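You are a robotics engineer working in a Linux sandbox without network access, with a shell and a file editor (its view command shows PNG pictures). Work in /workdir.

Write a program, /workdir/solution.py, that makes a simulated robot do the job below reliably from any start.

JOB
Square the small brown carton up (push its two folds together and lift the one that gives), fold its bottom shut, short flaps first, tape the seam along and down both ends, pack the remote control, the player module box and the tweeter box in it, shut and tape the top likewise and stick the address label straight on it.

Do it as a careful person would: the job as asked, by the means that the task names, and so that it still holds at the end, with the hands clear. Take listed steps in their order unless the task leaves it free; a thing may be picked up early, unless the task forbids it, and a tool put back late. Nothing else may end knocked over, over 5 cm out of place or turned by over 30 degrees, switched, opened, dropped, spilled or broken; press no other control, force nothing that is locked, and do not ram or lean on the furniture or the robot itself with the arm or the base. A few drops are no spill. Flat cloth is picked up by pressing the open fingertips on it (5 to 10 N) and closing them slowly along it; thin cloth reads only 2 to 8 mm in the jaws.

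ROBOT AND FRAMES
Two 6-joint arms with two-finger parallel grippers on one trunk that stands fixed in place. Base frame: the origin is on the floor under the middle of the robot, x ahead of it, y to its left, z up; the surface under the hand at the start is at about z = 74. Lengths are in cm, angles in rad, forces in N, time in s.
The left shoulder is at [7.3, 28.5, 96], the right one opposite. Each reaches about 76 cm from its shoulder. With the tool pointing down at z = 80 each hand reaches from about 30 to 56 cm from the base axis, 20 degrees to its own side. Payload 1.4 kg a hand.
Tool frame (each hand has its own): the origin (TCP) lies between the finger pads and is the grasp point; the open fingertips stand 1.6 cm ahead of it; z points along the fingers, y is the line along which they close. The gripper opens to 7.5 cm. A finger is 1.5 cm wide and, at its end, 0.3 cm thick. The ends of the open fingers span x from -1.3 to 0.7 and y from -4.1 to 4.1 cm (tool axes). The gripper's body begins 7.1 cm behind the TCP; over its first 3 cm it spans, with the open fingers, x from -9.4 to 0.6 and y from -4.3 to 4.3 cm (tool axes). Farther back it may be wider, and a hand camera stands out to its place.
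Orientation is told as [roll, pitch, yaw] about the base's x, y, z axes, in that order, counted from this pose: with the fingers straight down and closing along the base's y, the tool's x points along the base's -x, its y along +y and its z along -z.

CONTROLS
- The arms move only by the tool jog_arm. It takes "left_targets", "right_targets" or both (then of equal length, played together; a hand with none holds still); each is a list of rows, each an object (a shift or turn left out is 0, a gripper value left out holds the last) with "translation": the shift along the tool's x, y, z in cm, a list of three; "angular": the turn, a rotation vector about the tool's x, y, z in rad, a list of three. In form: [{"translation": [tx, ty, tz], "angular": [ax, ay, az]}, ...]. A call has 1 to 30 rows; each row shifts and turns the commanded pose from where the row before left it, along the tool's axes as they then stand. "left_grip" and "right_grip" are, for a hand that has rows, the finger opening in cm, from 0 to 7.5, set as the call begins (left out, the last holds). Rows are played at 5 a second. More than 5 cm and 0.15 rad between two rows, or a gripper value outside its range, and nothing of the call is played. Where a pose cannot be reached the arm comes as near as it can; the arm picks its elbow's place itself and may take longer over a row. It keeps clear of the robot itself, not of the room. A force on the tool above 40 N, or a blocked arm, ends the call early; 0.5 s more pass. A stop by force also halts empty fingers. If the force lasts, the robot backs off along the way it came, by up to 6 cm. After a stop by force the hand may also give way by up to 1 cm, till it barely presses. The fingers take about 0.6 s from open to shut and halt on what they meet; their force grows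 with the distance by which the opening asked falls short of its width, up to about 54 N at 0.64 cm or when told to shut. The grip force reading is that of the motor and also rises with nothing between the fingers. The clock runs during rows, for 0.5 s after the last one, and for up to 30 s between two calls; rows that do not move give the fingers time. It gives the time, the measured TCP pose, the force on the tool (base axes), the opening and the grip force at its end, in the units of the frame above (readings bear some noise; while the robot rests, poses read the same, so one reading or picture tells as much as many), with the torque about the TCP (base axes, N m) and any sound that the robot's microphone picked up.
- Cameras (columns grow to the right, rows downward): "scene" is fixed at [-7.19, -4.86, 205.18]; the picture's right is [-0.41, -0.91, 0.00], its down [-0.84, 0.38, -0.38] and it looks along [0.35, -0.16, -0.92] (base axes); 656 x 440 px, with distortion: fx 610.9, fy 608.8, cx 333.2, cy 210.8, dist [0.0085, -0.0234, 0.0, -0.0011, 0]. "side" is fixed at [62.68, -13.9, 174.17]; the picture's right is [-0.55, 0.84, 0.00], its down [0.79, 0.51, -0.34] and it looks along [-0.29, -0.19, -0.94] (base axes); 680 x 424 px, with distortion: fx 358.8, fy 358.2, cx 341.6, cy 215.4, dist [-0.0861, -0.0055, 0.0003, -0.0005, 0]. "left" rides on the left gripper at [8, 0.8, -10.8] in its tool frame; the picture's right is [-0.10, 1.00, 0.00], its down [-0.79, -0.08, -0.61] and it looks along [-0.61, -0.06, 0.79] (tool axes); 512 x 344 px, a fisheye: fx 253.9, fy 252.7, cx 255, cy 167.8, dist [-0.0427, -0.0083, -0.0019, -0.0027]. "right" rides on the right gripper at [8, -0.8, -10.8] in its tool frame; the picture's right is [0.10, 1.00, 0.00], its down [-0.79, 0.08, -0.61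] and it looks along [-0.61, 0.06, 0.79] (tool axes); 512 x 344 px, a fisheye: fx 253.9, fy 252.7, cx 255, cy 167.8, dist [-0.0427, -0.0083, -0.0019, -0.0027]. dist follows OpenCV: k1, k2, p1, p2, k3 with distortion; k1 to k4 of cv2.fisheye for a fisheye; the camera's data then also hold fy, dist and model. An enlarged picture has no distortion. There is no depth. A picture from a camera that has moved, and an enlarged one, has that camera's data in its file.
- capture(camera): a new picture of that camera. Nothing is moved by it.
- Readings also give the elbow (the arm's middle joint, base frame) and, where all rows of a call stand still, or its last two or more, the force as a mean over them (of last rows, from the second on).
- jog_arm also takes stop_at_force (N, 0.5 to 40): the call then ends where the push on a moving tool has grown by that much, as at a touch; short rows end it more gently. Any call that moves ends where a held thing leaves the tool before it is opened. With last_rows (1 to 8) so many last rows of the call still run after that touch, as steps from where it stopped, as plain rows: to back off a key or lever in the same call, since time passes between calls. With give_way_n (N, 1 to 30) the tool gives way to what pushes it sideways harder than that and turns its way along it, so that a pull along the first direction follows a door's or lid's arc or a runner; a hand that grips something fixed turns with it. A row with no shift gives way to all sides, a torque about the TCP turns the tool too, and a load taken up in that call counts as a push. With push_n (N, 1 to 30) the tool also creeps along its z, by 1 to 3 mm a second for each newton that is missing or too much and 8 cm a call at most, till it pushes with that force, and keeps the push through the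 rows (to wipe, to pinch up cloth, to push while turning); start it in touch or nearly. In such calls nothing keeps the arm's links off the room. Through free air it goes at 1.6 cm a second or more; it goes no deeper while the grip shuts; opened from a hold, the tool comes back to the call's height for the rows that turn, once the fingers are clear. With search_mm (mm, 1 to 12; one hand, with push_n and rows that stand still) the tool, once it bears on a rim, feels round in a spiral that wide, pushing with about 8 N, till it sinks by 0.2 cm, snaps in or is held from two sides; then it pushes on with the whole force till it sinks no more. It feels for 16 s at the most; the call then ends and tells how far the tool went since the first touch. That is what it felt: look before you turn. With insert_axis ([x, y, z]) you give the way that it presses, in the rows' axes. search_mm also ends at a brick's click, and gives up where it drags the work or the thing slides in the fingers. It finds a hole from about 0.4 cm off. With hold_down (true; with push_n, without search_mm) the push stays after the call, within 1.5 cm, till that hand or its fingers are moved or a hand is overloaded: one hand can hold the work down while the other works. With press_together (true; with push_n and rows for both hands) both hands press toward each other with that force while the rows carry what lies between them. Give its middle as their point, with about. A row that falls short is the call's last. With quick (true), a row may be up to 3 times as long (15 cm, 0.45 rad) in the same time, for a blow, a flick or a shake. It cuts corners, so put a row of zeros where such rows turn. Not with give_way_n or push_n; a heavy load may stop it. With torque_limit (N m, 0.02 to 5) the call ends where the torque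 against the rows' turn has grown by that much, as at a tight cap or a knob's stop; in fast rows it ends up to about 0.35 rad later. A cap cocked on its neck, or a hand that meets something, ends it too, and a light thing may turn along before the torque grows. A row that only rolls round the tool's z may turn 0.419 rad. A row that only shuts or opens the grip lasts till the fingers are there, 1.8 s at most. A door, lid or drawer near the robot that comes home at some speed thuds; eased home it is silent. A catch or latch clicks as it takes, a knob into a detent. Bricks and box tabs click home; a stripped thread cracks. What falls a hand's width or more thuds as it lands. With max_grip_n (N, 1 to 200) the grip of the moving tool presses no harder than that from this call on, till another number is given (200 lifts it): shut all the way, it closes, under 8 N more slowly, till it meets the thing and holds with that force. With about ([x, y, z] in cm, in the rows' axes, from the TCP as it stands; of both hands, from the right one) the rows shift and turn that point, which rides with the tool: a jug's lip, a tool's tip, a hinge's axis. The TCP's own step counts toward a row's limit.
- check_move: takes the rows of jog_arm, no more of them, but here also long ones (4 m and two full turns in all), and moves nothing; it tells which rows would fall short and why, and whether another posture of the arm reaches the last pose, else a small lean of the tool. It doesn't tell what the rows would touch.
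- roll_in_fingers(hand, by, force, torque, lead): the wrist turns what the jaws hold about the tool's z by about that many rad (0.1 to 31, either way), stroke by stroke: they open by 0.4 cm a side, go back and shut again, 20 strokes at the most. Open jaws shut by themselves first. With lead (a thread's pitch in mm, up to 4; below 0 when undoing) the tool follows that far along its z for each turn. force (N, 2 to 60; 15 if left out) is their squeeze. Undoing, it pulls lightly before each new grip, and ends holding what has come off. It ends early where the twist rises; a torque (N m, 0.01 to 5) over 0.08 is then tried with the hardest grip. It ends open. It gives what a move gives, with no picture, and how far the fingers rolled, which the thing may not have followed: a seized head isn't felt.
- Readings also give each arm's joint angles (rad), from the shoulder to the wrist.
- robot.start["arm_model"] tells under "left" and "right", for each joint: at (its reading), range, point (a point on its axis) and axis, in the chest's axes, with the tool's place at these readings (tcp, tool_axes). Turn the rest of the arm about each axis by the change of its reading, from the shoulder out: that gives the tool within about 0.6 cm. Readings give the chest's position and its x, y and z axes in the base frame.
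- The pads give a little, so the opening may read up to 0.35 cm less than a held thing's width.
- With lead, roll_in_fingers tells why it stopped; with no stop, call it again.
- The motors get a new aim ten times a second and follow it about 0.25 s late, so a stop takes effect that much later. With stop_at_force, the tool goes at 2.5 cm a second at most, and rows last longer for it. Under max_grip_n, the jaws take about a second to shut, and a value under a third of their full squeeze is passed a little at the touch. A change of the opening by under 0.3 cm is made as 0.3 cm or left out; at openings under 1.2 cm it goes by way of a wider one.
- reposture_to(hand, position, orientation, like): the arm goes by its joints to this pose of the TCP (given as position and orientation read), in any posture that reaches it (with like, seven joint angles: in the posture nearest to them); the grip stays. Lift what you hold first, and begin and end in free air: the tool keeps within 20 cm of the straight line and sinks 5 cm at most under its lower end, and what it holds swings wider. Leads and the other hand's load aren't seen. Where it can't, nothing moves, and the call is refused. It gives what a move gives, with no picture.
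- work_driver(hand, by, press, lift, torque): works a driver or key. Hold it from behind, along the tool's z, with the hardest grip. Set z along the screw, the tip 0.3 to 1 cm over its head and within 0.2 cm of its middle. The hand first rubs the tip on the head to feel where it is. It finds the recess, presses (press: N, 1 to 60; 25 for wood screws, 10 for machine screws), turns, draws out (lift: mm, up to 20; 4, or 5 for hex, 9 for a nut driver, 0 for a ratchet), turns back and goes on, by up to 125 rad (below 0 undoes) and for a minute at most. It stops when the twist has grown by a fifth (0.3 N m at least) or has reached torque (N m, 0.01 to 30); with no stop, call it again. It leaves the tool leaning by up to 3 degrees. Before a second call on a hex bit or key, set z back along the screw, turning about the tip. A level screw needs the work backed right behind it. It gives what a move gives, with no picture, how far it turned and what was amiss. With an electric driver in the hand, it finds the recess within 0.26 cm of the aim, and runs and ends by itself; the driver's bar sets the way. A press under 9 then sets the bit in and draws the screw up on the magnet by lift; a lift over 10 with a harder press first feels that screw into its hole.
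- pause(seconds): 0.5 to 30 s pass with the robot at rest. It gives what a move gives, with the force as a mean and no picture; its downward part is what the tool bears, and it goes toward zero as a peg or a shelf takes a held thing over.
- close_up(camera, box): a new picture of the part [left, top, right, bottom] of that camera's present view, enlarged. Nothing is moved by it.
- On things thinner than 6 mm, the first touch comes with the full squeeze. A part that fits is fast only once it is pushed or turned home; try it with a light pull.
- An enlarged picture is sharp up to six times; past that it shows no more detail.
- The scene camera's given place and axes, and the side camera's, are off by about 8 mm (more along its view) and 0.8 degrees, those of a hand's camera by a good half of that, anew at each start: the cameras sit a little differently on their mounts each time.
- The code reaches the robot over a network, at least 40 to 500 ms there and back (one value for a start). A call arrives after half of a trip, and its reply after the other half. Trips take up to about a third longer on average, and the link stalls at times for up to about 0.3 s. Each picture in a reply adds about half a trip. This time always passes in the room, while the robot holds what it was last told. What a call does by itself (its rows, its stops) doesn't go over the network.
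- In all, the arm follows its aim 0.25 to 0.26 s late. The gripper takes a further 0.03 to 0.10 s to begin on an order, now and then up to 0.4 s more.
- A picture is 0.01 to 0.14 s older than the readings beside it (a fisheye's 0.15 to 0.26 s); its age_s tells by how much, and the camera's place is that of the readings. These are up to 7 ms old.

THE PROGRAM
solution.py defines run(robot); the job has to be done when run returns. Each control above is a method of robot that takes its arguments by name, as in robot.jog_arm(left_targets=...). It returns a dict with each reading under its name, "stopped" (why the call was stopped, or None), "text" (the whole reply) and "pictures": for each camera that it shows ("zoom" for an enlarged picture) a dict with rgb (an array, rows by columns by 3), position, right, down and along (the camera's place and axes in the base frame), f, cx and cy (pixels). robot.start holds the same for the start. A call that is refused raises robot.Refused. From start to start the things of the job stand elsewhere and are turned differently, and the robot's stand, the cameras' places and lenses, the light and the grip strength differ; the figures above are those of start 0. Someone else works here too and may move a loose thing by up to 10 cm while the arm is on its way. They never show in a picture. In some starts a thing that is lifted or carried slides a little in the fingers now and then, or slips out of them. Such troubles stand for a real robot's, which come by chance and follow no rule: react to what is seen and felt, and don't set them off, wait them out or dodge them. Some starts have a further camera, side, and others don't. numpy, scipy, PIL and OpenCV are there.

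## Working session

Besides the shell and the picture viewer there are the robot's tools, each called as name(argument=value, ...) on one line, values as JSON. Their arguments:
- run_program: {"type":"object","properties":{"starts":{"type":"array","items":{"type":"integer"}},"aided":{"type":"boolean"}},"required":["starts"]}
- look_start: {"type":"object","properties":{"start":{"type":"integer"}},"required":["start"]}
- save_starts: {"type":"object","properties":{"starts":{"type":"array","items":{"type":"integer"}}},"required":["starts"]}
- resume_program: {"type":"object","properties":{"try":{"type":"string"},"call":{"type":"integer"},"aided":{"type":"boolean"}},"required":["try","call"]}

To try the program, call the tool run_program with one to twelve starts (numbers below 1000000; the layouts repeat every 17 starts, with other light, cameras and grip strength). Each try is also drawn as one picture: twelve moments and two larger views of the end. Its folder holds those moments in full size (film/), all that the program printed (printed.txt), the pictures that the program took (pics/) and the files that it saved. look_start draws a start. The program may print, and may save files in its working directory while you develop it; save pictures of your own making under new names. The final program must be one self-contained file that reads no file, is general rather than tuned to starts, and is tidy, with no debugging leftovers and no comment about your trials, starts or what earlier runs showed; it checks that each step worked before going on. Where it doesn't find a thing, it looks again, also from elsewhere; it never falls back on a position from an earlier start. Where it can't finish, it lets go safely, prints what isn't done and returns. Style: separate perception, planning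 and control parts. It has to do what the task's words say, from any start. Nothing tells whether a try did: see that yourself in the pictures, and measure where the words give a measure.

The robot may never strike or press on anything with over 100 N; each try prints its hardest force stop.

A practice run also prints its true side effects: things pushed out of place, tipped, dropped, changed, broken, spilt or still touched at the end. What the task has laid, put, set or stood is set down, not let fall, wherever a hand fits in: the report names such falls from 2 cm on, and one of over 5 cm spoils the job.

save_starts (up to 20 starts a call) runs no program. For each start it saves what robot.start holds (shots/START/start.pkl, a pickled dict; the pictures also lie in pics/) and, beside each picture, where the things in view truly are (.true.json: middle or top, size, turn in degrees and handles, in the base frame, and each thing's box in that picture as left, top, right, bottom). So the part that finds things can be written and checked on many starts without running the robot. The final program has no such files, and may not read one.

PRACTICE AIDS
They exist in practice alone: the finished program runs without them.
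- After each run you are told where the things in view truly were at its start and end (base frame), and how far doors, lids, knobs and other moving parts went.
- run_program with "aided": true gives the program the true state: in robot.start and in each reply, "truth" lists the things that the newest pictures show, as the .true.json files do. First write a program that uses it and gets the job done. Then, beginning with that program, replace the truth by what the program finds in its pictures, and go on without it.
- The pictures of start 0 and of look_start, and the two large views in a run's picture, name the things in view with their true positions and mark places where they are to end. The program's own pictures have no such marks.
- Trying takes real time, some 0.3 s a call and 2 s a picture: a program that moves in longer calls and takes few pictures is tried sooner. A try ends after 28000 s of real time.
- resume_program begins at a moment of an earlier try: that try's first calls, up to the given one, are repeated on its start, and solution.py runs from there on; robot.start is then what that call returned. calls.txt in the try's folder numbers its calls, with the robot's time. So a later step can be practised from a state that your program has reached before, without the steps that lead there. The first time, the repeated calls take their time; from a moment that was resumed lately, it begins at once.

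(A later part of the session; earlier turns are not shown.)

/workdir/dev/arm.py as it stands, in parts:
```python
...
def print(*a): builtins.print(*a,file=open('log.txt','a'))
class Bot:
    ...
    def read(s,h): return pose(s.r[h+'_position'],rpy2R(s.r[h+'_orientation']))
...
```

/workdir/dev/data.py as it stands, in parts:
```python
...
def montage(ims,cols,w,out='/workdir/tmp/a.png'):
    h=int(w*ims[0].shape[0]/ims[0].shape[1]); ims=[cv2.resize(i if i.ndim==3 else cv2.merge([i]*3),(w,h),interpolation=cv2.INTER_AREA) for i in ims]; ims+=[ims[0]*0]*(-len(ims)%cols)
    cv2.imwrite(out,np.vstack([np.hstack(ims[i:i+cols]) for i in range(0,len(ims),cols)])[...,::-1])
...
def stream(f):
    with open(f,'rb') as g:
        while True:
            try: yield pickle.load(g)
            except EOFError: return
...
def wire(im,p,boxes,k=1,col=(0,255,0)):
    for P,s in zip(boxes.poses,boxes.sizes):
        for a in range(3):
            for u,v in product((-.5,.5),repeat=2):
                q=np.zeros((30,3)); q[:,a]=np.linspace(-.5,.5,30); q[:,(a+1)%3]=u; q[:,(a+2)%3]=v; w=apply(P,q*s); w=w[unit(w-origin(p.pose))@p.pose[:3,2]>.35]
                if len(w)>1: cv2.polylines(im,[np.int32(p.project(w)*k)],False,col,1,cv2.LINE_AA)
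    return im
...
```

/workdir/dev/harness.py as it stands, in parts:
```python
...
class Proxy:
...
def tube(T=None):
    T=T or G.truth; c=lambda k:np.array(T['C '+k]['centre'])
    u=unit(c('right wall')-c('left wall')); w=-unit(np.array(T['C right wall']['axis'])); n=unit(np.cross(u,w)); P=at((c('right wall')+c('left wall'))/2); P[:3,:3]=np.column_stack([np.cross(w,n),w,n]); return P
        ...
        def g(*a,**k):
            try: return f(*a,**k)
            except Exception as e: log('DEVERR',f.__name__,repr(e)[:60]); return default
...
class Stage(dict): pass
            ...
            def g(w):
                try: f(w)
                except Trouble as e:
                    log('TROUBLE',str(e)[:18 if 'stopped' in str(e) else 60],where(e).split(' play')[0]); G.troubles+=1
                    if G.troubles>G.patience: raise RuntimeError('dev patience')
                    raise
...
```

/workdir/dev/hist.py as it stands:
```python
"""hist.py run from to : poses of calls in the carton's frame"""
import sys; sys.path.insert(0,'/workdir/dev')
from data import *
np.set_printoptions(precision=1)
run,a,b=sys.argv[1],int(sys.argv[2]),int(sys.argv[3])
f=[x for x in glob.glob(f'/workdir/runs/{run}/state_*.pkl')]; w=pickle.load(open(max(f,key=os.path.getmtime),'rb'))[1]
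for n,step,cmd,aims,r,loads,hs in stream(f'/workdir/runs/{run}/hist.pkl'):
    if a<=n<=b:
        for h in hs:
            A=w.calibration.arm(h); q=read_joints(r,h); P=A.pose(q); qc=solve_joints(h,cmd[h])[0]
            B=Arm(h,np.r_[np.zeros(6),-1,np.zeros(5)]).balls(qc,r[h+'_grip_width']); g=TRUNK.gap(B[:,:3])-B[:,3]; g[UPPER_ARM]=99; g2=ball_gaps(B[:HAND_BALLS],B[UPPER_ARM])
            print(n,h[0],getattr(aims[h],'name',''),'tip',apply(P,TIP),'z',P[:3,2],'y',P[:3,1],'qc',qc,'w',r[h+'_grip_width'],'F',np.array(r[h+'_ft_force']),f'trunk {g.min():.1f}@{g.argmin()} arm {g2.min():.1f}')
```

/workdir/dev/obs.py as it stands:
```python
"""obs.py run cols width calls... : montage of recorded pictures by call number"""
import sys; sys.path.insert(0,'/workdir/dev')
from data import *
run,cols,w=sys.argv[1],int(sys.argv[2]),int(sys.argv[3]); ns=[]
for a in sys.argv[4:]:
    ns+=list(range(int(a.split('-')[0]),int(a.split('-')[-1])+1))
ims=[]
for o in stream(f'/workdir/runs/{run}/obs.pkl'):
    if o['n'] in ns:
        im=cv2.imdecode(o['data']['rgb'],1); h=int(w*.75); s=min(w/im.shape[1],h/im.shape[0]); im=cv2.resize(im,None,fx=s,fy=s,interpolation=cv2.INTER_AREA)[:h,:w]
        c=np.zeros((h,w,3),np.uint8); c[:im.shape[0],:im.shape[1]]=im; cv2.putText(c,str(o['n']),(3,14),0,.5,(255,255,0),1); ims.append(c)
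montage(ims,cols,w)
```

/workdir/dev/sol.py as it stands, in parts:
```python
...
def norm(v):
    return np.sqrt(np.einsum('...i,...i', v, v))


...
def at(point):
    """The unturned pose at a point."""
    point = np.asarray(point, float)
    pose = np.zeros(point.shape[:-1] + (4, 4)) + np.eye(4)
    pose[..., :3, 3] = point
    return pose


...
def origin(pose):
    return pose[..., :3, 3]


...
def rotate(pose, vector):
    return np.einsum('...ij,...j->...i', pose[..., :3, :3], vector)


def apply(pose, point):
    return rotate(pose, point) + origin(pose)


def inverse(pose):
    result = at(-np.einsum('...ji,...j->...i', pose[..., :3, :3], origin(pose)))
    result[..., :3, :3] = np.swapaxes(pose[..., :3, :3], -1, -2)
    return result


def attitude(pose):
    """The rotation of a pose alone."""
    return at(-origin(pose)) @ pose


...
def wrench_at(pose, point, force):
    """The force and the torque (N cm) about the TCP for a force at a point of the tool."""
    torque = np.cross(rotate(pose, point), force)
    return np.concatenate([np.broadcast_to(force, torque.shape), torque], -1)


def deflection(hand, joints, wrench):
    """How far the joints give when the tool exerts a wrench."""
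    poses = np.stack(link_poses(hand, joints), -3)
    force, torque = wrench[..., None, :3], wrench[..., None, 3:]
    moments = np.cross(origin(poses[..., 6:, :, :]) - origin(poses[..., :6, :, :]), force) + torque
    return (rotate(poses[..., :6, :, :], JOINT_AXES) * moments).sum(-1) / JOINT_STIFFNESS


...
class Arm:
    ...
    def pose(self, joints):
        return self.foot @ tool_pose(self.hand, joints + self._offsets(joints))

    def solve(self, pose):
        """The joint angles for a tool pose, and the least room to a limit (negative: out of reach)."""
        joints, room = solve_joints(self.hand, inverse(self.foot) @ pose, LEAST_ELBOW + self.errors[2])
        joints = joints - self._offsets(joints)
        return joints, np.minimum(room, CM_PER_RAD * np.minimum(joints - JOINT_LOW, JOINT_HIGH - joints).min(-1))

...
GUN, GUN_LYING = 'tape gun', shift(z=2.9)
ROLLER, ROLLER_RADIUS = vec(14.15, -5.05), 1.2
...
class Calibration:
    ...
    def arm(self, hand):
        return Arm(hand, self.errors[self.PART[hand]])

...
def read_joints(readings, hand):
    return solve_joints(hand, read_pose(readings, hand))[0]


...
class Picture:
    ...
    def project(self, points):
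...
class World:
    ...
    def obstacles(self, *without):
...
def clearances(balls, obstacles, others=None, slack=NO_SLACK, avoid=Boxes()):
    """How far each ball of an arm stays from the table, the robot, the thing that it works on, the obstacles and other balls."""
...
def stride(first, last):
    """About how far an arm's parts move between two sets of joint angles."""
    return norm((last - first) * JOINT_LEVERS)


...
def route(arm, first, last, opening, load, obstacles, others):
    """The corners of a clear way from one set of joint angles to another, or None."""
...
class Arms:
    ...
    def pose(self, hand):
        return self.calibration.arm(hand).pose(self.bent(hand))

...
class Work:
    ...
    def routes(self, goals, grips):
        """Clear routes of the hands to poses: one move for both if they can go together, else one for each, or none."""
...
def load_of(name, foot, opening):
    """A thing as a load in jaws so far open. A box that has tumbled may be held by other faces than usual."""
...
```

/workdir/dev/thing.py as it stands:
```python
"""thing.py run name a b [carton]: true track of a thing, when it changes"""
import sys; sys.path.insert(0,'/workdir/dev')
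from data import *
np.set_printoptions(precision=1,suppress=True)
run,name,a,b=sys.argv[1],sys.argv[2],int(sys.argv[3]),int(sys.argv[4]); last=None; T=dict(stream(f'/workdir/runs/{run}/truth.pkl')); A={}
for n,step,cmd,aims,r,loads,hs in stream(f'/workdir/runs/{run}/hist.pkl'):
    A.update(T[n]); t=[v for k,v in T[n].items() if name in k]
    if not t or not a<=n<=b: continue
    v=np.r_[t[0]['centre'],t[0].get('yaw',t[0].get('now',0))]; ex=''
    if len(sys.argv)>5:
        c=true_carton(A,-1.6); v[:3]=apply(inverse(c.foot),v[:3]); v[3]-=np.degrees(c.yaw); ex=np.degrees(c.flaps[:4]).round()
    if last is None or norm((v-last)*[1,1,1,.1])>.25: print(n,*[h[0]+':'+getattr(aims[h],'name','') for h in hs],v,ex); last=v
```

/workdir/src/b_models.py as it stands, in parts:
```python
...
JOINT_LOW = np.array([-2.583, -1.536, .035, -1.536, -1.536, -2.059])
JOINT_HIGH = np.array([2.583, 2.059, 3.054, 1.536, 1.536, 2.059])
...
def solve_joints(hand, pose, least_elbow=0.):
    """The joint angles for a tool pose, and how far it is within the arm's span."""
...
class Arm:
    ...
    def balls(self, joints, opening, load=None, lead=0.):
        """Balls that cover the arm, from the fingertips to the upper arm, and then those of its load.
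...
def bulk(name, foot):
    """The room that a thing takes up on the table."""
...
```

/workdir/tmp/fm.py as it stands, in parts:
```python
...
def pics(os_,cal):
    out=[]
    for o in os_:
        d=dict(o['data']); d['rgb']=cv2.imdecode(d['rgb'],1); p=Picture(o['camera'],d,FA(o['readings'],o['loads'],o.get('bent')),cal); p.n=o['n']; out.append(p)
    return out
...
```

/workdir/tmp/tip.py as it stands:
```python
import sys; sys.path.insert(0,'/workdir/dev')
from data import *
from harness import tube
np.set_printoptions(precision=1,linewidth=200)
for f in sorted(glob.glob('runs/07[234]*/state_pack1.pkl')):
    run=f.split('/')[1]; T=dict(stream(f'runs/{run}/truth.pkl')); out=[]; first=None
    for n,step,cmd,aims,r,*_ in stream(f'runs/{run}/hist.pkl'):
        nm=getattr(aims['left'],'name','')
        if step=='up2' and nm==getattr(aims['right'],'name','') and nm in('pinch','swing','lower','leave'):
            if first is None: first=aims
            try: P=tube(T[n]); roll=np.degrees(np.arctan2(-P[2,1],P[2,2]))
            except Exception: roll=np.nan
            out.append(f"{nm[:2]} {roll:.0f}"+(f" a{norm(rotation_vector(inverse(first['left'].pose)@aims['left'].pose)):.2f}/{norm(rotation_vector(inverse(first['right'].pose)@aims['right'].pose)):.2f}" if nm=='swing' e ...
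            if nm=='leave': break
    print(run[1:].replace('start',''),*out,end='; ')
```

```bash
cd /workdir && cat src/e_control.py
```

```text
# =============================================================================
# Control
# =============================================================================

ROW_SHIFT, ROW_TURN = 4.4, .132
# Friction keeps a joint this far behind its command.
JOINT_LAG = .004


class Bump(Trouble):
    """The force of a touch has stopped the robot."""


@dataclass
class Load:
    """A thing in a hand: its foot in the tool's frame, and from that its balls and centre of weight."""
    name: str
    pose: np.ndarray
    width: float
    shape: np.ndarray
    weight: float = 0.
    balance: np.ndarray = field(default_factory=vec)

    @property
    def balls(self):
        return place_balls(self.pose, self.shape)


class Arms:
    """Moves the hands to true poses. The joints are springs, so a force is a command beyond the pose."""

    def __init__(self, robot, calibration):
        self.robot, self.calibration = robot, calibration
        self.readings = robot.start
        self.commands = {hand: read_pose(robot.start, hand) for hand in HANDS}
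        self.aims = {hand: Aim(self.commands[hand]) for hand in HANDS}
        self.lags = {hand: np.zeros(6) for hand in HANDS}
        self.loads = {}

    def joints(self, hand):
        return read_joints(self.readings, hand)

    def bent(self, hand):
        """The joint angles with what the links give under their load."""
        joints, wrench = self.joints(hand), self.aims[hand].wrench + self._weight(hand, self.aims[hand].pose)
        return joints - FLEX * deflection(hand, joints, wrench)

    def pose(self, hand):
        return self.calibration.arm(hand).pose(self.bent(hand))

    def miss(self, hand, point=TIP):
        """Where a point of the tool is, from where it is aimed."""
        return apply(self.pose(hand), point) - apply(self.aims[hand].pose, point)

    def opening(self, hand):
        return self.readings[hand + '_grip_width']

    def holds(self, hand):
        return hand in self.loads and abs(self.opening(hand) - self.loads[hand].width) < .8

    def load_balls(self, hand):
        return self.loads[hand].balls if hand in self.loads else None

    def balls(self, hand):
        return self.calibration.arm(hand).balls(self.joints(hand), self.opening(hand), self.load_balls(hand))

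    def force(self, hand, point=TIP):
        """The force that a point of the tool exerts, judged by how far the joints trail their command."""
        read, pose = self.joints(hand), read_pose(self.readings, hand)
        trail = solve_joints(hand, self.commands[hand])[0] - self._resting_command(hand)
        per_newton = deflection(hand, read, wrench_at(pose, point, np.eye(3)))
        weights = np.sqrt(JOINT_STIFFNESS)
        return np.linalg.lstsq((per_newton * weights).T, trail * weights, rcond=None)[0]

    def move(self, ways, pace=1., grips=None, **options):
        """Take each hand in straight lines through its aims (or bare poses), both hands in step.

        If a touch close to one of the aims is hard enough to stop the robot, the hands go on from there more gently.
        """
        both = {hand: as_aims(ways.get(hand, [self.aims[hand]])) for hand in HANDS}
        try:
            self._move(ways, pace, grips, options)
        except Bump:
            misses = [max(distance(self.pose(hand), aims[:count + 1][-1].pose)[0] for hand, aims in both.items())
                      for count in range(max(map(len, ways.values())))]
            if min(misses) > 2.5:
                raise
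            reached = np.argmax(np.array(misses) < min(misses) + .5)
            self._move({hand: aims[reached:] or aims[-1:] for hand, aims in both.items()}, .1, grips, options)

    def push(self, ways, force):
        """Go through aims whose wrenches are those for one newton, with the force that it takes to keep up with them.

        The force is a first guess. The hands give up where the greatest one does not do.
        """
        for aims in zip(*ways.values()):
            aims = dict(zip(ways, aims))
            for _ in range(4):
                self.move({hand: [Aim(aim.pose, force * aim.wrench)] for hand, aim in aims.items()}, .3)
                lag = -sum(self.miss(hand) @ aim.wrench[:3] for hand, aim in aims.items())
                give = sum(deflection(hand, self.joints(hand), aim.wrench) ** 2 @ JOINT_STIFFNESS for hand, aim in aims.items())
                force = np.clip(force + np.clip(.7 * lag / give, -2, 2), 1, 12)
                if lag < .4 * len(aims):
                    break
            if force == 12 and lag > 1.5:
                return

    def lower(self, hand, way):
        """Go down through aims in short steps, and tell whether nothing held the hand up."""
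        for aim in as_aims(way):
            first = self.aims[hand].pose
            for pose in blend(first, aim.pose, np.linspace(0, 1, int(distance(first, aim.pose)[0] / 2.2) + 2)[1:]):
                self.move({hand: [pose]}, .3)
                if self.miss(hand)[2] > 1.2:
                    return False
        return True

    def follow(self, routes, pace=1., grips=None):
        """Take the hands through free air by way of these joint angles."""
        poses = {hand: self.calibration.arm(hand).pose(joints) for hand, joints in routes.items()}
        self.aims.update({hand: Aim(way[-1]) for hand, way in poses.items()})
        self._play({hand: self._command_joints(hand, way, np.zeros(6)) for hand, way in poses.items()}, pace, grips, {})
        self.trim(*routes)

    def grip(self, openings, force=200):
        """Set the jaws, and wait until they are there."""
        self.move({hand: [self.aims[hand]] * 3 for hand in openings}, grips=openings, max_grip_n=force)

    def shut(self, force, *hands):
        """Shut the jaws until they press, and return the least opening that is left."""
        self.grip(dict.fromkeys(hands, 0), force)
        for _ in range(3):
            if any(self.readings[hand + '_grip_force'] < 9 and self.opening(hand) > .12 for hand in hands):
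                self.move({hand: [self.aims[hand]] * 2 for hand in hands})
        return min(map(self.opening, hands))

    def trim(self, *hands):
        """In free air a hand rests close to its command, which keeps the record of that from drifting."""
        for hand in hands:
            resting = tool_pose(hand, self._resting_command(hand))
            apart, turned = distance(self.commands[hand], resting)
            self.commands[hand] = blend(self.commands[hand], resting, .6 if apart < 1 and turned < .05 else 1.)

    def _move(self, ways, pace, grips, options):
        count = max(len(way) for way in ways.values())
        corners = {}
        for hand, way in ways.items():
            aims = as_aims(way)
            corners[hand] = [self.aims[hand]] + aims + aims[-1:] * (count - len(aims))
        poses, wrenches = {hand: [] for hand in ways}, {hand: [] for hand in ways}
        for index in range(count):
            pieces = int(max(self._rows(aims[index].pose, aims[index + 1].pose) for aims in corners.values()) * 1.05) + 1
            shares = np.arange(1, pieces + 1) / pieces
            for hand, aims in corners.items():
                first, last = aims[index:index + 2]
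                poses[hand].extend(blend(first.pose, last.pose, shares))
                wrenches[hand].extend(first.wrench + shares[:, None] * (last.wrench - first.wrench))
        self.aims.update({hand: aims[-1] for hand, aims in corners.items()})
        self._play({hand: self._command_joints(hand, np.array(poses[hand]), np.array(wrenches[hand])) for hand in ways},
                   pace, grips, options)

    def _resting_command(self, hand):
        read = self.joints(hand)
        return read + self.lags[hand] + deflection(hand, read, self._weight(hand, self.aims[hand].pose))

    @staticmethod
    def _rows(first, last):
        apart, turned = distance(first, last)
        return np.maximum(apart / ROW_SHIFT, turned / ROW_TURN)

    def _weight(self, hand, pose):
        load = self.loads.get(hand)
        return np.zeros(6) if load is None else wrench_at(pose, apply(load.pose, load.balance), load.weight * Z)

    def _command_joints(self, hand, poses, wrenches):
        """Where a joint would pass its limit, the tool gives up its direction and keeps its tip in place."""
        arm, tips = self.calibration.arm(hand), apply(poses, TIP)
        for _ in range(6):
            joints = arm.solve(poses)[0]
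            lead = (1 + FLEX) * deflection(hand, joints, wrenches + self._weight(hand, poses))
            commanded = np.clip(joints + lead, JOINT_LOW + [.03, .03, .27, .03, .03, .03], JOINT_HIGH - .03)
            if np.allclose(commanded, joints + lead):
                break
            poses = tip_at(tips, attitude(arm.pose(commanded - lead)))
        last = solve_joints(hand, self.commands[hand])[0] - self.lags[hand]
        for joints, step in zip(commanded, np.diff(commanded, axis=0, prepend=[last])):
            self.lags[hand] = np.clip(self.lags[hand] + step, -JOINT_LAG, JOINT_LAG)
            joints += self.lags[hand]
        return commanded

    def _play(self, paths, pace, grips, options):
        """Cut ways through commanded joint angles into rows, and play them."""
        paths = {hand: np.vstack([solve_joints(hand, self.commands[hand])[0], path]) for hand, path in paths.items()}
        fine = [tool_pose(hand, np.linspace(path[:-1], path[1:], 9)) for hand, path in paths.items()]
        counts = np.max([8 * self._rows(poses[:-1], poses[1:]).max(0) for poses in fine], 0) // pace + 1
        poses = {hand: tool_pose(hand, np.concatenate([np.linspace(a, b, int(count) + 1)[1:]
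                                                       for a, b, count in zip(path, path[1:], counts)]))
                 for hand, path in paths.items()}
        for start in range(0, int(counts.sum()), 30):
            self._jog({hand: np.concatenate([[self.commands[hand]], way[start:start + 30]]) for hand, way in poses.items()},
                      {hand + '_grip': float(np.clip(opening, 0, WIDE_OPEN)) for hand, opening in (grips or {}).items()} | options)

    def _jog(self, ways, arguments, tries=35):
        """Play one call through commanded poses, and keep track of where it leaves the commands.

        A row that falls a little short ends the call, so the rest is played in another one.
        """
        for hand, way in ways.items():
            arguments[hand + '_targets'] = [{'translation': origin(row).tolist(), 'angular': rotation_vector(row).tolist()}
                                            for row in inverse(way[:-1]) @ way[1:]]
        try:
            self.readings = self.robot.jog_arm(**arguments)
        except self.robot.Refused as refusal:
            self._give_up(f'a move was refused ({refusal})')
        if self.readings['stopped']:
            self.commands = {hand: read_pose(self.readings, hand) for hand in HANDS}
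            self._give_up(f'a move was stopped ({self.readings["stopped"]})', Bump if 'force' in self.readings['stopped'] else Trouble)
        shorts = re.findall(r'(left|right) hand out of reach.*?row (\d+).*?short by ([\d.]+) cm', self.readings['text'])
        row = min(int(short[1]) for short in shorts) if shorts else len(way) - 1
        self.commands.update({hand: way[row] for hand, way in ways.items()})
        for hand, _, short in shorts:
            resting = tool_pose(hand, self._resting_command(hand))
            apart = distance(self.commands[hand], resting)[0]
            self.commands[hand] = blend(self.commands[hand], resting, min(float(short) / (apart + .01), 1))
        if not tries or any(float(short[2]) > 2 for short in shorts):
            self._give_up('a hand does not reach its aim')
        if row < len(way) - 1:
            pieces = int(max(self._rows(self.commands[hand], way[row + 1]) for hand, way in ways.items())) + 1
            self._jog({hand: np.concatenate([blend(self.commands[hand], way[row + 1], np.arange(pieces) / pieces), way[row + 1:]])
                       for hand, way in ways.items()}, arguments, tries - 1)

    def _give_up(self, reason, kind=Trouble):
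        self.aims = {hand: Aim(self.pose(hand)) for hand in HANDS}
        raise kind(reason)
```

```bash
cd /workdir && cat > tmp/rl.py <<'E'
"""measured roller (along, aside, height) in the true carton's top frame at each taping stage"""
import sys; sys.path.insert(0,'/workdir/dev')
from data import *
from harness import tube
v=lambda x,p=1:','.join(f'{y:.{p}f}' for y in x)
rows=[]
for f in sorted(glob.glob(f'runs/{sys.argv[1]}/held.pkl')):
    run=f.split('/')[1]; T=dict(stream(f'runs/{run}/truth.pkl')); H=[h for h in stream(f) if h[1]==GUN]; F=[(x[0],x[6],x[7]) for x in stream(f'runs/{run}/fits.pkl')]; cur={}
    for n,step,cmd,aims,r,loads,hs in stream(f'runs/{run}/hist.pkl'):
        nm=getattr(aims['right'],'name','')
        if not(step.startswith('seal') and 'right' in loads and 'right' in hs and nm in('touch','climb','press','roll','land')): continue
        held=[h for h in H if h[0]<=n][-1][4]; _,cal,c=[x for x in F if x[0]<=n][-1]
        try: P=tube(T[n]); top=at(np.r_[origin(P)[:2],origin(c.top)[2]])@attitude(c.top)
        except Exception: top=c.top
        ro=lambda pose:apply(inverse(top)@pose@held@GUN_LYING,ROLLER)
        m=cal.arm('right').pose(read_joints(r,'right')); g=T[n].get('red tape gun')
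        e=rotate(inverse(top),np.array(g['centre'])-origin(m@held@GUN_LYING)) if g else np.full(3,np.nan)
        if nm=='touch': cur={'run':run,'n':n,'step':step}; rows.append(cur)
        cur[nm+('2' if nm in cur else '')]=np.r_[ro(m),ro(aims['right'].pose),e,origin(top)[:2]]
pickle.dump(rows,open('tmp/rl.pkl','wb'))
E
python3 tmp/rl.py '07[234]*'; python3 - <<'E'
import pickle,numpy as np
np.set_printoptions(precision=1,suppress=True,linewidth=200)
R=[r for r in pickle.load(open('/workdir/tmp/rl.pkl','rb')) if 'press' in r]; print(len(R))
for k in ('touch','climb','climb2','press','roll'):
    A=np.array([r[k] for r in R if k in r and r['press'][2]>-1]); print(k,*np.nanpercentile(A[:,[0,1,2,6,7,8]],[0,10,50,90,100],0).T)
for r in R:
    if '074_start56' in r['run'] or r['press'][2]<-1: print(r['run'][1:],r['n'],r['touch'][[0,2]],r['climb'][[0,2]],r['climb2'][[0,2,3,6,8]],r['press'][[0,2]],'slid',round(np.linalg.norm(r['climb'][-2:]-r['touch'][-2:]),1))
E
```

```text
136
touch [10.4 10.9 11.2 11.4 11.6] [-0.   0.2  0.5  0.8  1.9] [-6.3 -5.9 -5.6 -5.3 -5.1] [-0.5 -0.   0.1  0.3  0.3] [-2.3 -0.1  0.1  0.2  0.7] [-0.3 -0.1  0.1  0.4  0.6]
climb [ 8.4  8.6  9.  10.5 11.1] [-0.2  0.3  0.5  0.9  2. ] [2.1 2.5 2.7 2.9 3.1] [-0.9 -0.4 -0.3 -0.1 -0. ] [-1.3 -0.2  0.   0.2  0.7] [-0.3 -0.1  0.1  0.3  0.6]
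climb2 [ 8.4  8.6  8.8  9.2 10.1] [-0.1  0.2  0.5  0.9  2.1] [2.4 2.7 2.8 3.  3.2] [-0.8 -0.4 -0.3 -0.1  0.1] [-1.1 -0.2  0.   0.3  0.8] [-0.6 -0.3 -0.1  0.1  0.5]
press [3.1 3.4 3.7 4.2 5.9] [-1.3 -0.6 -0.3  0.1  1.1] [0.6 0.7 0.9 1.1 1.4] [-0.7 -0.3 -0.1  0.1  0.4] [-0.7 -0.1  0.2  0.3  0.6] [-0.2  0.1  0.3  0.5  0.7]
roll [-5.5 -4.8 -4.2 -3.8 -2.5] [-1.1 -0.9 -0.5 -0.1  1.2] [0.4 0.6 0.8 1.1 1.2] [-0.8 -0.4 -0.2  0.   0.6] [-0.4  0.   0.2  0.4  0.7] [-0.1  0.1  0.3  0.5  0.8]
72_start22 364 [11.4 -5.3] [10.4  2.9] [10.   2.9 10.1 -0.8  0.6] [11.5 -5.6] slid 0.0
72_start22 456 [11.5 -5.3] [10.2  2.8] [10.   2.8 10.2 -0.7  0.3] [11.7 -5.6] slid 0.0
72_start22 588 [11.4 -5.4] [10.   2.7] [10.2  2.8 10.3 -0.7  0.3] [11.8 -6.3] slid 0.0
72_start22 662 [11.3 -5.3] [10.1  3. ] [10.3  3.  10.3 -0.7  0.5] [11.5 -6. ] slid 0.0
72_start22 736 [11.3 -5.3] [10.1  2.8] [10.1  2.8 10.2 -0.8  0.5] [11.6 -5.9] slid 0.0
72_start22 810 [11.3 -5.3] [9.9 3. ] [10.1  3.1 10.2 -0.9  0.5] [11.6 -6.1] slid 0.1
72_start22 891 [11.4 -5.1] [10.2  2.9] [10.2  2.9 10.3 -0.8  0.5] [11.7 -5.9] slid 0.0
72_start22 966 [11.4 -5.2] [10.1  2.9] [10.1  2.9 10.3 -0.8  0.5] [11.7 -6.3] slid 0.0
72_start22 1041 [11.3 -5.3] [10.3  3.1] [10.4  2.8 10.2 -0.9  0.5] [11.6 -6. ] slid 0.0
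72_start22 1115 [11.3 -5.4] [10.3  2.8] [10.3  2.8 10.3 -0.7  0.5] [11.8 -6.2] slid 0.0
72_start22 1227 [11.4 -5.5] [10.2  2.9] [10.2  2.8 10.3 -0.8  0.5] [11.6 -5.9] slid 0.0
72_start22 1305 [11.4 -5.3] [10.2  2.9] [10.1  2.9 10.3 -0.8  0.6] [11.6 -5.5] slid 0.0
72_start22 1382 [11.5 -5.4] [10.2  2.8] [10.   2.9 10.2 -0.7  0.5] [11.7 -5.9] slid 0.1
72_start22 1459 [11.5 -5.3] [10.4  2.8] [10.3  2.8 10.2 -0.8  0.4] [11.7 -5.9] slid 0.0
72_start22 1662 [11.5 -5.5] [10.3  2.9] [10.2  2.9 10.2 -0.8  0.5] [11.7 -5.7] slid 0.0
74_start56 318 [10.9 -5.4] [10.5  2.8] [ 9.3  3.   9.2 -0.2 -0. ] [11.2 -5.3] slid 1.3
74_start56 391 [10.9 -5.5] [9.  2.7] [ 9.   2.9  9.1 -0.2 -0.1] [4.1 1.2] slid 0.0
74_start56 506 [11.  -5.6] [8.9 2.5] [ 8.7  2.7  8.9 -0.2 -0.1] [3.8 1.1] slid 0.0
74_start56 892 [10.7 -5.5] [9.  2.6] [ 8.7  2.7  8.8 -0.1  0.1] [10.9 -5.4] slid 0.0
74_start56 968 [10.5 -5.4] [9.1 2.7] [ 8.8  2.8  8.8 -0.   0. ] [10.8 -5. ] slid 0.0
74_start56 1104 [11.1 -6.8] [10.1  1.3] [ 9.6  1.5  9.2  0.1 -0. ] [11.6 -6.4] slid 0.0
74_start56 1222 [11.  -5.3] [9.5 2.7] [9.1 2.9 9.2 0.1 0.1] [4.1 0.9] slid 0.0
74_start56 1337 [11.  -5.3] [9.4 2.7] [ 8.9  2.9  9.1 -0.1  0. ] [11.2 -5.8] slid 0.0
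74_start56 1414 [11.  -5.2] [9.5 2.7] [9.  2.8 9.1 0.1 0.1] [11.3 -5.6] slid 0.1
```

```bash
cd /workdir && python3 - <<'E'
s=open('tmp/rl.py').read()
s=s.replace("        if nm=='touch':","""        if nm=='climb':
            A=aims['right'].pose; pt=apply(held@GUN_LYING,ROLLER); arm=cal.arm('right'); q=arm.solve(A)[0]
            cur['free']=ro(arm.pose(q+(1+FLEX)*deflection('right',q,wrench_at(A,pt,rotate(top,vec(-.5,0,-11))))))-ro(A); cur['lever']=rotate(inverse(top)@A,pt); cur['q']=q
        if nm=='touch':""")
open('tmp/rl.py','w').write(s)
E
python3 tmp/rl.py '07[34]*'; python3 - <<'E'
import pickle,numpy as np
np.set_printoptions(precision=1,suppress=True,linewidth=200)
R=[r for r in pickle.load(open('/workdir/tmp/rl.pkl','rb')) if 'press' in r]; seen=set()
for r in R:
    k=(r['run'],r['step']>'seal2')
    if k in seen or not r['run'].startswith('074'): continue
    seen.add(k); print(r['run'][9:],r['step'][-1],r['free'],r['lever'],r['press'][[0,2]],end=' | ' if r['step']=='seal1' else '\n')
E
```

```text
15 1 [-2.7 -9.8 -6.9] [ -1.8  -1.1 -18.2] [4.  1.1] | 51 1 [  4.  -10.3  -7.9] [ -1.8  -0.7 -18.4] [3.6 0.8] | 51 3 [  3.4 -11.6  -8. ] [ -1.8  -0.9 -18.3] [3.8 0.8]
52 1 [  3.4 -10.5  -7.8] [ -1.8  -0.9 -18.4] [3.6 0.9] | 52 3 [  2.5 -11.9  -8. ] [ -1.8  -0.9 -18.3] [3.6 0.9]
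54 1 [  2.3 -11.   -7.7] [ -1.8  -1.  -18.2] [3.7 1. ] | 54 3 [  2.2 -11.5  -7.2] [ -1.8  -1.3 -18.1] [3.5 1.1]
56 1 [  3.5 -10.2  -7.4] [ -1.8  -0.8 -18.6] [11.2 -5.3] | 56 3 [  3.8 -10.9  -7.2] [ -1.8  -0.7 -18.3] [10.9 -5.4]
58 1 [ -2.8 -10.8  -8.2] [ -1.8  -0.5 -18.2] [4.  0.7] | 58 3 [ -2.5 -12.1  -7.5] [ -1.8  -0.9 -18.1] [3.7 0.7]
59 1 [  0.6 -11.1  -7.7] [ -1.8  -1.  -18.1] [4.  0.8] | 59 3 [ -0.2 -11.8  -7.3] [ -1.8  -1.1 -18.1] [3.9 0.8]
64 1 [  2.3 -11.   -8.6] [ -1.8  -1.  -18.5] [3.6 0.9] | 64 3 [  2.8 -11.4  -7.6] [ -1.8  -1.1 -18.4] [3.6 1. ]
65 1 [  0.9 -10.7  -7.1] [ -1.8  -1.1 -18.1] [4.  1.1] | 65 3 [  2.4 -11.3  -7.5] [ -1.8  -1.  -18.2] [3.6 1.1]
66 1 [-1.9 -9.7 -6.6] [ -1.8  -1.6 -18.1] [3.7 1. ] | 66 3 [ -1.2 -11.1  -7. ] [ -1.8  -1.  -18.7] [3.6 1.1]
67 1 [  2.9 -11.1  -8.4] [ -1.8  -0.8 -18.2] [3.9 0.9] | 67 3 [  3.7 -11.7  -8.1] [ -1.8  -0.7 -18.2] [3.7 0.8]
```

```bash
cd /workdir && python3 dev/thing.py 074_start56 "red tape gun" 1024 1050 | cut -c1-150;  python3 dev/hist.py 074_start56 1036 1043 | cut -c1-170 | grep " r "; python3 dev/thing.py 074_start56 "red tape gun" 1160 1168 | cut -c1-150; python3 dev/thing.py 074_start56 "red tape gun" 1421 1430 | cut -c1-150; python3 dev/obs.py 074_start56 3 450 1038-1041 1431-1432
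```

```text
1024 r:lower [ 18.8 -54.7  76.9 -12. ] 
1030 r:lift [ 18.8 -54.8  85.2 -12. ] 
1032 r: [  9.4 -68.7 112.6  -3. ] 
1033 r: [ -15.7  -61.1  130.7 -139. ] 
1034 r: [  0.3 -27.3 154.9 109. ] 
1035 r: [  -0.6  -60.8  136.4 -149. ] 
1036 r: [ 39.4 -48.9 108.  -74. ] 
1037 r: [ 40.  -38.3 107.9 -69. ] 
1042 r:ready [ 39.1 -38.4 107.7 -70. ] 
1043 l: [ 39.5 -38.2 107.8 -67. ] 
1044 r: [ 39.6 -38.5 107.9 -65. ] 
1046 r:leave [ 36.5 -35.3 110.6 -56. ] 
1048 r: [ 21.7 -59.9 117.5 -21. ] 
1049 r: [ 20.  -57.3  86.4   5. ] 
1050 r: [ 19.2 -54.   82.5 -10. ] 
1036 r  tip [ 42.  -46.1 111.1] z [ 0.9 -0.5  0.1] y [ 0.4  0.8 -0.4] qc [-1.4 -0.7  2.2 -0.8  0.  -1.2] w 2.19 F [ 1.1 -2.1 -0.9] trunk 5.9@41 arm 14.1
1037 r  tip [ 42.7 -34.5 110.3] z [ 0.9 -0.4  0.1] y [ 0.4  0.8 -0.3] qc [-0.3 -0.5  2.5 -0.6  0.2 -0.4] w 2.35 F [-11.7 -23.   16.7] trunk 10.4@36 arm 10.3
1042 r ready tip [ 41.4 -35.5 110.8] z [ 0.9 -0.5  0.1] y [ 0.5  0.8 -0.4] qc [ 0.2 -0.5  2.6 -0.8  0.7 -0.4] w 2.19 F [1.8 1.1 2.1] trunk 9.2@36 arm 9.3
1160 r:lower [ 19.3 -52.7  76.9   2. ] 
1166 r:lift [ 18.7 -53.9  76.9   4. ] 
1421 l:leave [  35.1  -17.3   92.6 -126. ] 
1422 r:roll [  34.4  -13.    91.  -144. ] 
1423 r:cut [ 38.8  -8.4 109.   76. ] 
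1425 r: [ 36.2 -57.6 121.4  14. ] 
1426 r: [  9.3 -88.5  76.9   8. ] 
```

View /workdir/tmp/a.png

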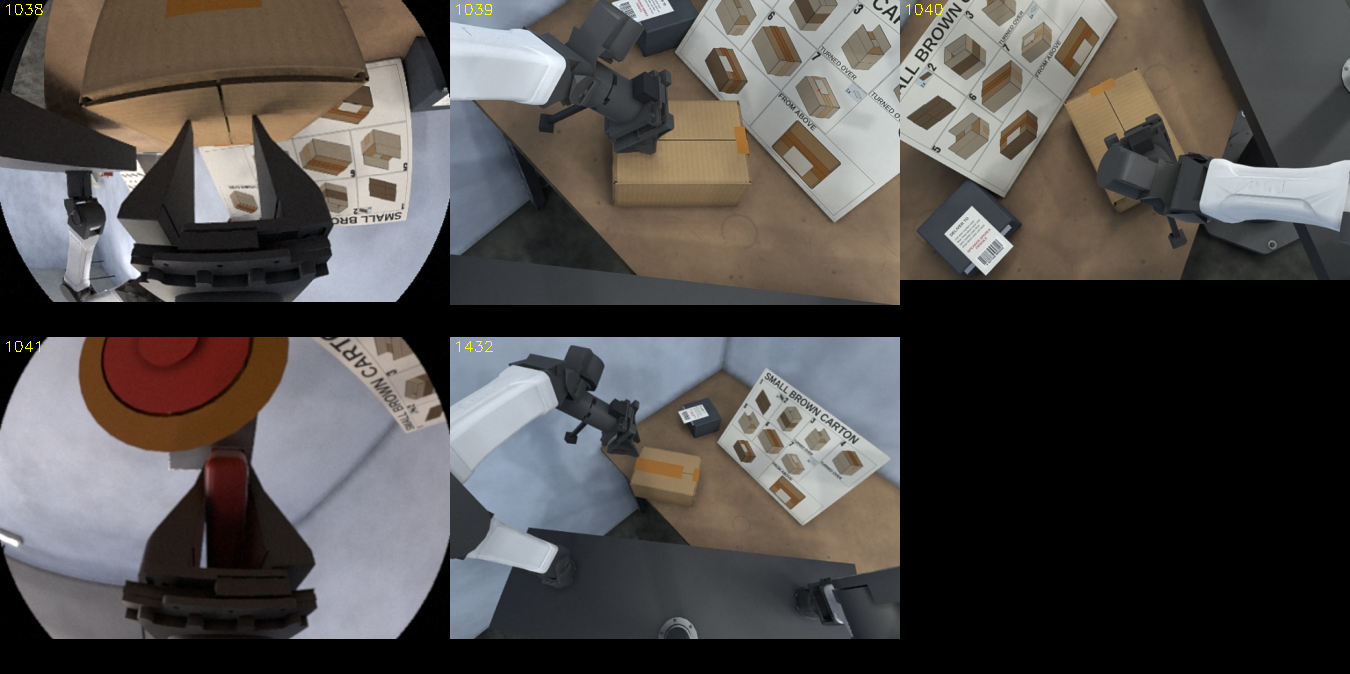

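```bash
cd /workdir
cat > tmp/mk_routes.py <<'E'
"""collect gun-carrying route problems from runs"""
import sys; sys.path.insert(0,'/workdir/dev')
from data import *
P=[]
for f in sorted(glob.glob('runs/07[234]*/held.pkl')):
    run=f.split('/')[1]; H=[h for h in stream(f) if h[1]==GUN]; F=[(x[0],x[6],x[5]) for x in stream(f'runs/{run}/fits.pkl')]; a=None; k=0
    for n,step,cmd,aims,r,loads,hs in stream(f'runs/{run}/hist.pkl'):
        nm=getattr(aims['right'],'name','')
        if not(step.startswith('seal') and 'right' in loads and 'right' in hs): continue
        if nm in('lift','cut'): a=(n,nm,read_joints(r,'right'),read_joints(r,'left'),r['left_grip_width']); path=[a[2]]
        elif a and nm=='': path.append(read_joints(r,'right')); goal=aims['right'].pose
        elif a and len(path)>1:
            held=[h for h in H if h[0]<=a[0]+1][-1][4]; _,cal,w=[x for x in F if x[0]<=n][-1]; w.held={GUN}; arm=cal.arm('right')
            if not(run=='072_start22' and k>3): P.append(dict(run=run,n=a[0],kind=a[1],was=stride(np.array(path[:-1]),np.array(path[1:])).sum(),args=(arm,a[2],np.clip(arm.solve(goal)[0],JOINT_LOW,JOINT_HIGH),2.2,load_of(GUN,held,2.2).balls,w.obstacles(),cal.arm('left').balls(a[3],a[4]))))
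            a=None; k+=1
pickle.dump(P,open('tmp/routes.pkl','wb')); print(len(P))
E
python3 tmp/mk_routes.py; cat > tmp/rt.py <<'E'
import sys; sys.path.insert(0,'/workdir/dev')
from data import *
from multiprocessing import Pool
np.set_printoptions(precision=1,linewidth=200)
P=pickle.load(open('tmp/routes.pkl','rb'))[::int(sys.argv[1])]
def one(p):
    arm,a,b,op,load,o,others=p['args']; t=time.process_time(); w=route(*p['args']); t=time.process_time()-t
    if w is None: return [np.nan]*5
    q=np.concatenate([np.linspace(x,y,int(stride(x,y))+2) for x,y in zip(w,w[1:])]); B=arm.balls(q,op,load); g=clearances(B,o,others).min(1)
    mid=np.minimum(stride(q,a),stride(q,b))>20
    return stride(w[:-1],w[1:]).sum(),stride(w[:-1],w[1:]).sum()/stride(a,b),g[mid].min(initial=9),B[:,-len(load):,2].mean(1).max()-74,t
with Pool(2) as pool: A=np.array(pool.map(one,P))
print('none',np.isnan(A[:,0]).sum())
for k,nm in enumerate('length ratio midgap height time'.split()): print(nm,np.nanpercentile(A[:,k],[0,10,50,90,97,100]))
print([(p['run'][1:].replace('start',''),p['n'],p['kind'][0]) for p,a in zip(P,A) if not(a[1]<2 and a[2]>2)][:20])
E
time python3 tmp/rt.py 1; grep -n "GUN_BALLS =" -A2 src/b_models.py
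```

```text
245
none 0
length [  3.3  85.1 108.9 133.4 143.  150.7]
ratio [1.  1.  1.  1.2 1.3 1.6]
midgap [2.5 2.8 3.5 5.3 6.3 9. ]
height [ 8.9 20.7 32.9 49.5 63.1 74.8]
time [0.  0.  0.1 0.3 0.6 1.1]
[]
252:GUN_BALLS = np.array([[*ROLLER[:2], z, 1.3] for z in (-1.8, 0, 1.8)] + [[11, -2.8, 0, 2.]]
253-                     + [[HUB[0] + 2.7 * np.cos(a), HUB[1] + 2.7 * np.sin(a), 0, 3.] for a in np.arange(8) * np.pi / 4]
254-                     + [[x, HANDLE_Y, 0, 1.7] for x in (-14, -11.5, -9, -6.5, -4)])
real	0m16.258s
user	0m27.971s
sys	0m1.081s
```

```bash
cd /workdir && cat > tmp/t3.py <<'E'
import sys; sys.path.insert(0,'/workdir/dev')
from data import *
np.set_printoptions(precision=2,linewidth=200)
P=pickle.load(open('tmp/routes.pkl','rb'))
print([(p['run'][1:].replace('start',''),p['n'],round(p['was']/stride(*p['args'][1:3]),1)) for p in P if p['was']>1.5*stride(*p['args'][1:3])])
p=[p for p in P if p['run']=='074_start56' and p['n']==1030][0]; arm,a,b,op,load,o,others=p['args']
H={n:(read_joints(r,'right'),solve_joints('right',cmd['right'])[0]) for n,step,cmd,aims,r,loads,hs in stream('runs/074_start56/hist.pkl') if 1029<n<1043}
for n,(q,c) in H.items(): g=clearances(arm.balls(q,op,load),o,others); print(n,q,c-q,g.min().round(1),g.argmin())
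q=np.linspace(H[1036][0],b,16); g=clearances(arm.balls(q,op,load),o,others); print(g.min(1).round(1),g.argmin(1))
for k in range(8):
    w=route(arm,a+k*1e-4,b,op,load,o,others); print(len(w),stride(w[:-1],w[1:]).sum().round(),end='; ')
ob=[x for x in stream('runs/074_start56/obs.pkl') if x['n'] in(26,27)]
sys.path.insert(0,'tmp'); from fm import pics
w=pickle.load(open('runs/074_start56/state_seal3.pkl','rb'))[1]; ims=[]
for pic in pics(ob,w.calibration):
    im=pic.rgb.copy(); wire(im,pic,bulk('leaflet',w.world.places['leaflet']))
    for B in arm.balls(H[1037][0],op,load)[-len(load):]: cv2.circle(im,tuple(pic.project(B[:3]).astype(int)),2,(255,0,0),-1)
    ims.append(cv2.resize(im,(660,430)))
montage(ims,2,660); print(arm.balls(H[1037][0],op,load)[-len(load):][:4,:4],origin(w.world.places['leaflet']))
E
python3 tmp/t3.py; grep -n "def bulk" -A12 src/b_models.py;  grep -n "LEAFLET" src/b_models.py
```

```text
[('74_56', 1030, np.float64(2.6))]
1030 [-1.59  0.07  2.42  0.59 -0.29  1.8 ] [-0.    0.32  0.09 -0.4   0.   -0.  ] 4.8 50
1032 [-1.86 -0.35  2.16 -0.09 -0.51  1.2 ] [0.27 0.41 0.24 0.67 0.15 0.6 ] 7.0 43
1033 [-2.21 -0.57  2.09 -0.46 -0.35 -0.31] [ 0.36  0.21  0.04  0.31 -0.16  1.54] 5.7 43
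1034 [-2.52 -0.81  1.98 -0.99 -0.12 -1.89] [ 0.33  0.22  0.07  0.41 -0.21  1.54] 3.8 43
1035 [-1.44 -0.65  2.26 -0.74  0.07 -1.21] [-1.09 -0.16 -0.29 -0.26 -0.21 -0.72] 5.1 43
1036 [-0.27 -0.48  2.54 -0.55  0.23 -0.4 ] [-1.17 -0.18 -0.3  -0.28 -0.2  -0.83] -3.4 56
1037 [ 0.23 -0.46  2.59 -0.68  0.69 -0.38] [-0.48 -0.02 -0.07  0.07 -0.49  0.  ] -2.5 46
1042 [ 0.26 -0.45  2.63 -0.8   0.8  -0.53] [-0.03 -0.02 -0.06  0.04 -0.11  0.13] -2.3 46
[-3.4 -4.1 -3.9 -3.3 -3.1 -2.8 -2.9 -2.7 -2.4 -2.5 -1.3 -0.   1.3  2.5  3.4  2.7] [56 49 50 49 49 49 48 48 46 45 45 45 45 50 50 45]
4 142.0; 4 147.0; 4 132.0; 5 139.0; 4 138.0; 5 126.0; 5 149.0; 5 134.0; [[ 47.5 -40.1  93.6   1.3]
 [ 45.9 -39.5  92.9   1.3]
 [ 44.3 -39.   92.2   1.3]
 [ 44.2 -39.9  96.4   2. ]] [ 42.4 -30.   74. ]
306:def bulk(name, foot):
307-    """The room that a thing takes up on the table."""
308-    if name == 'leaflet':
309-        sides = foot @ shift(y=[0, 19.3]) @ turn(X, [-LEAFLET_LEAN, .27])
310-        return Boxes(sides @ shift(z=LEAFLET[2] / 2), [LEAFLET + 2] * 2) + standing(foot @ shift(y=9.6), vec(42, 18, 1))
311-    if name == 'label':
312-        return standing(foot @ shift(FEEDER_AHEAD), FEEDER) + standing(foot @ shift(z=LABEL_Z), LABEL)
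313-    if name == GUN:
314-        return standing(foot @ shift(6.6), vec(17.5, 12.5, 5.8)) + standing(foot @ shift(-8, HANDLE_Y), vec(15, 2.4, 4.5))
315-    return standing(foot, GOODS[name][0])
273:LEAFLET, LEAFLET_LEAN = vec(42, .4, 29), .43
309:        sides = foot @ shift(y=[0, 19.3]) @ turn(X, [-LEAFLET_LEAN, .27])
310:        return Boxes(sides @ shift(z=LEAFLET[2] / 2), [LEAFLET + 2] * 2) + standing(foot @ shift(y=9.6), vec(42, 18, 1))
```

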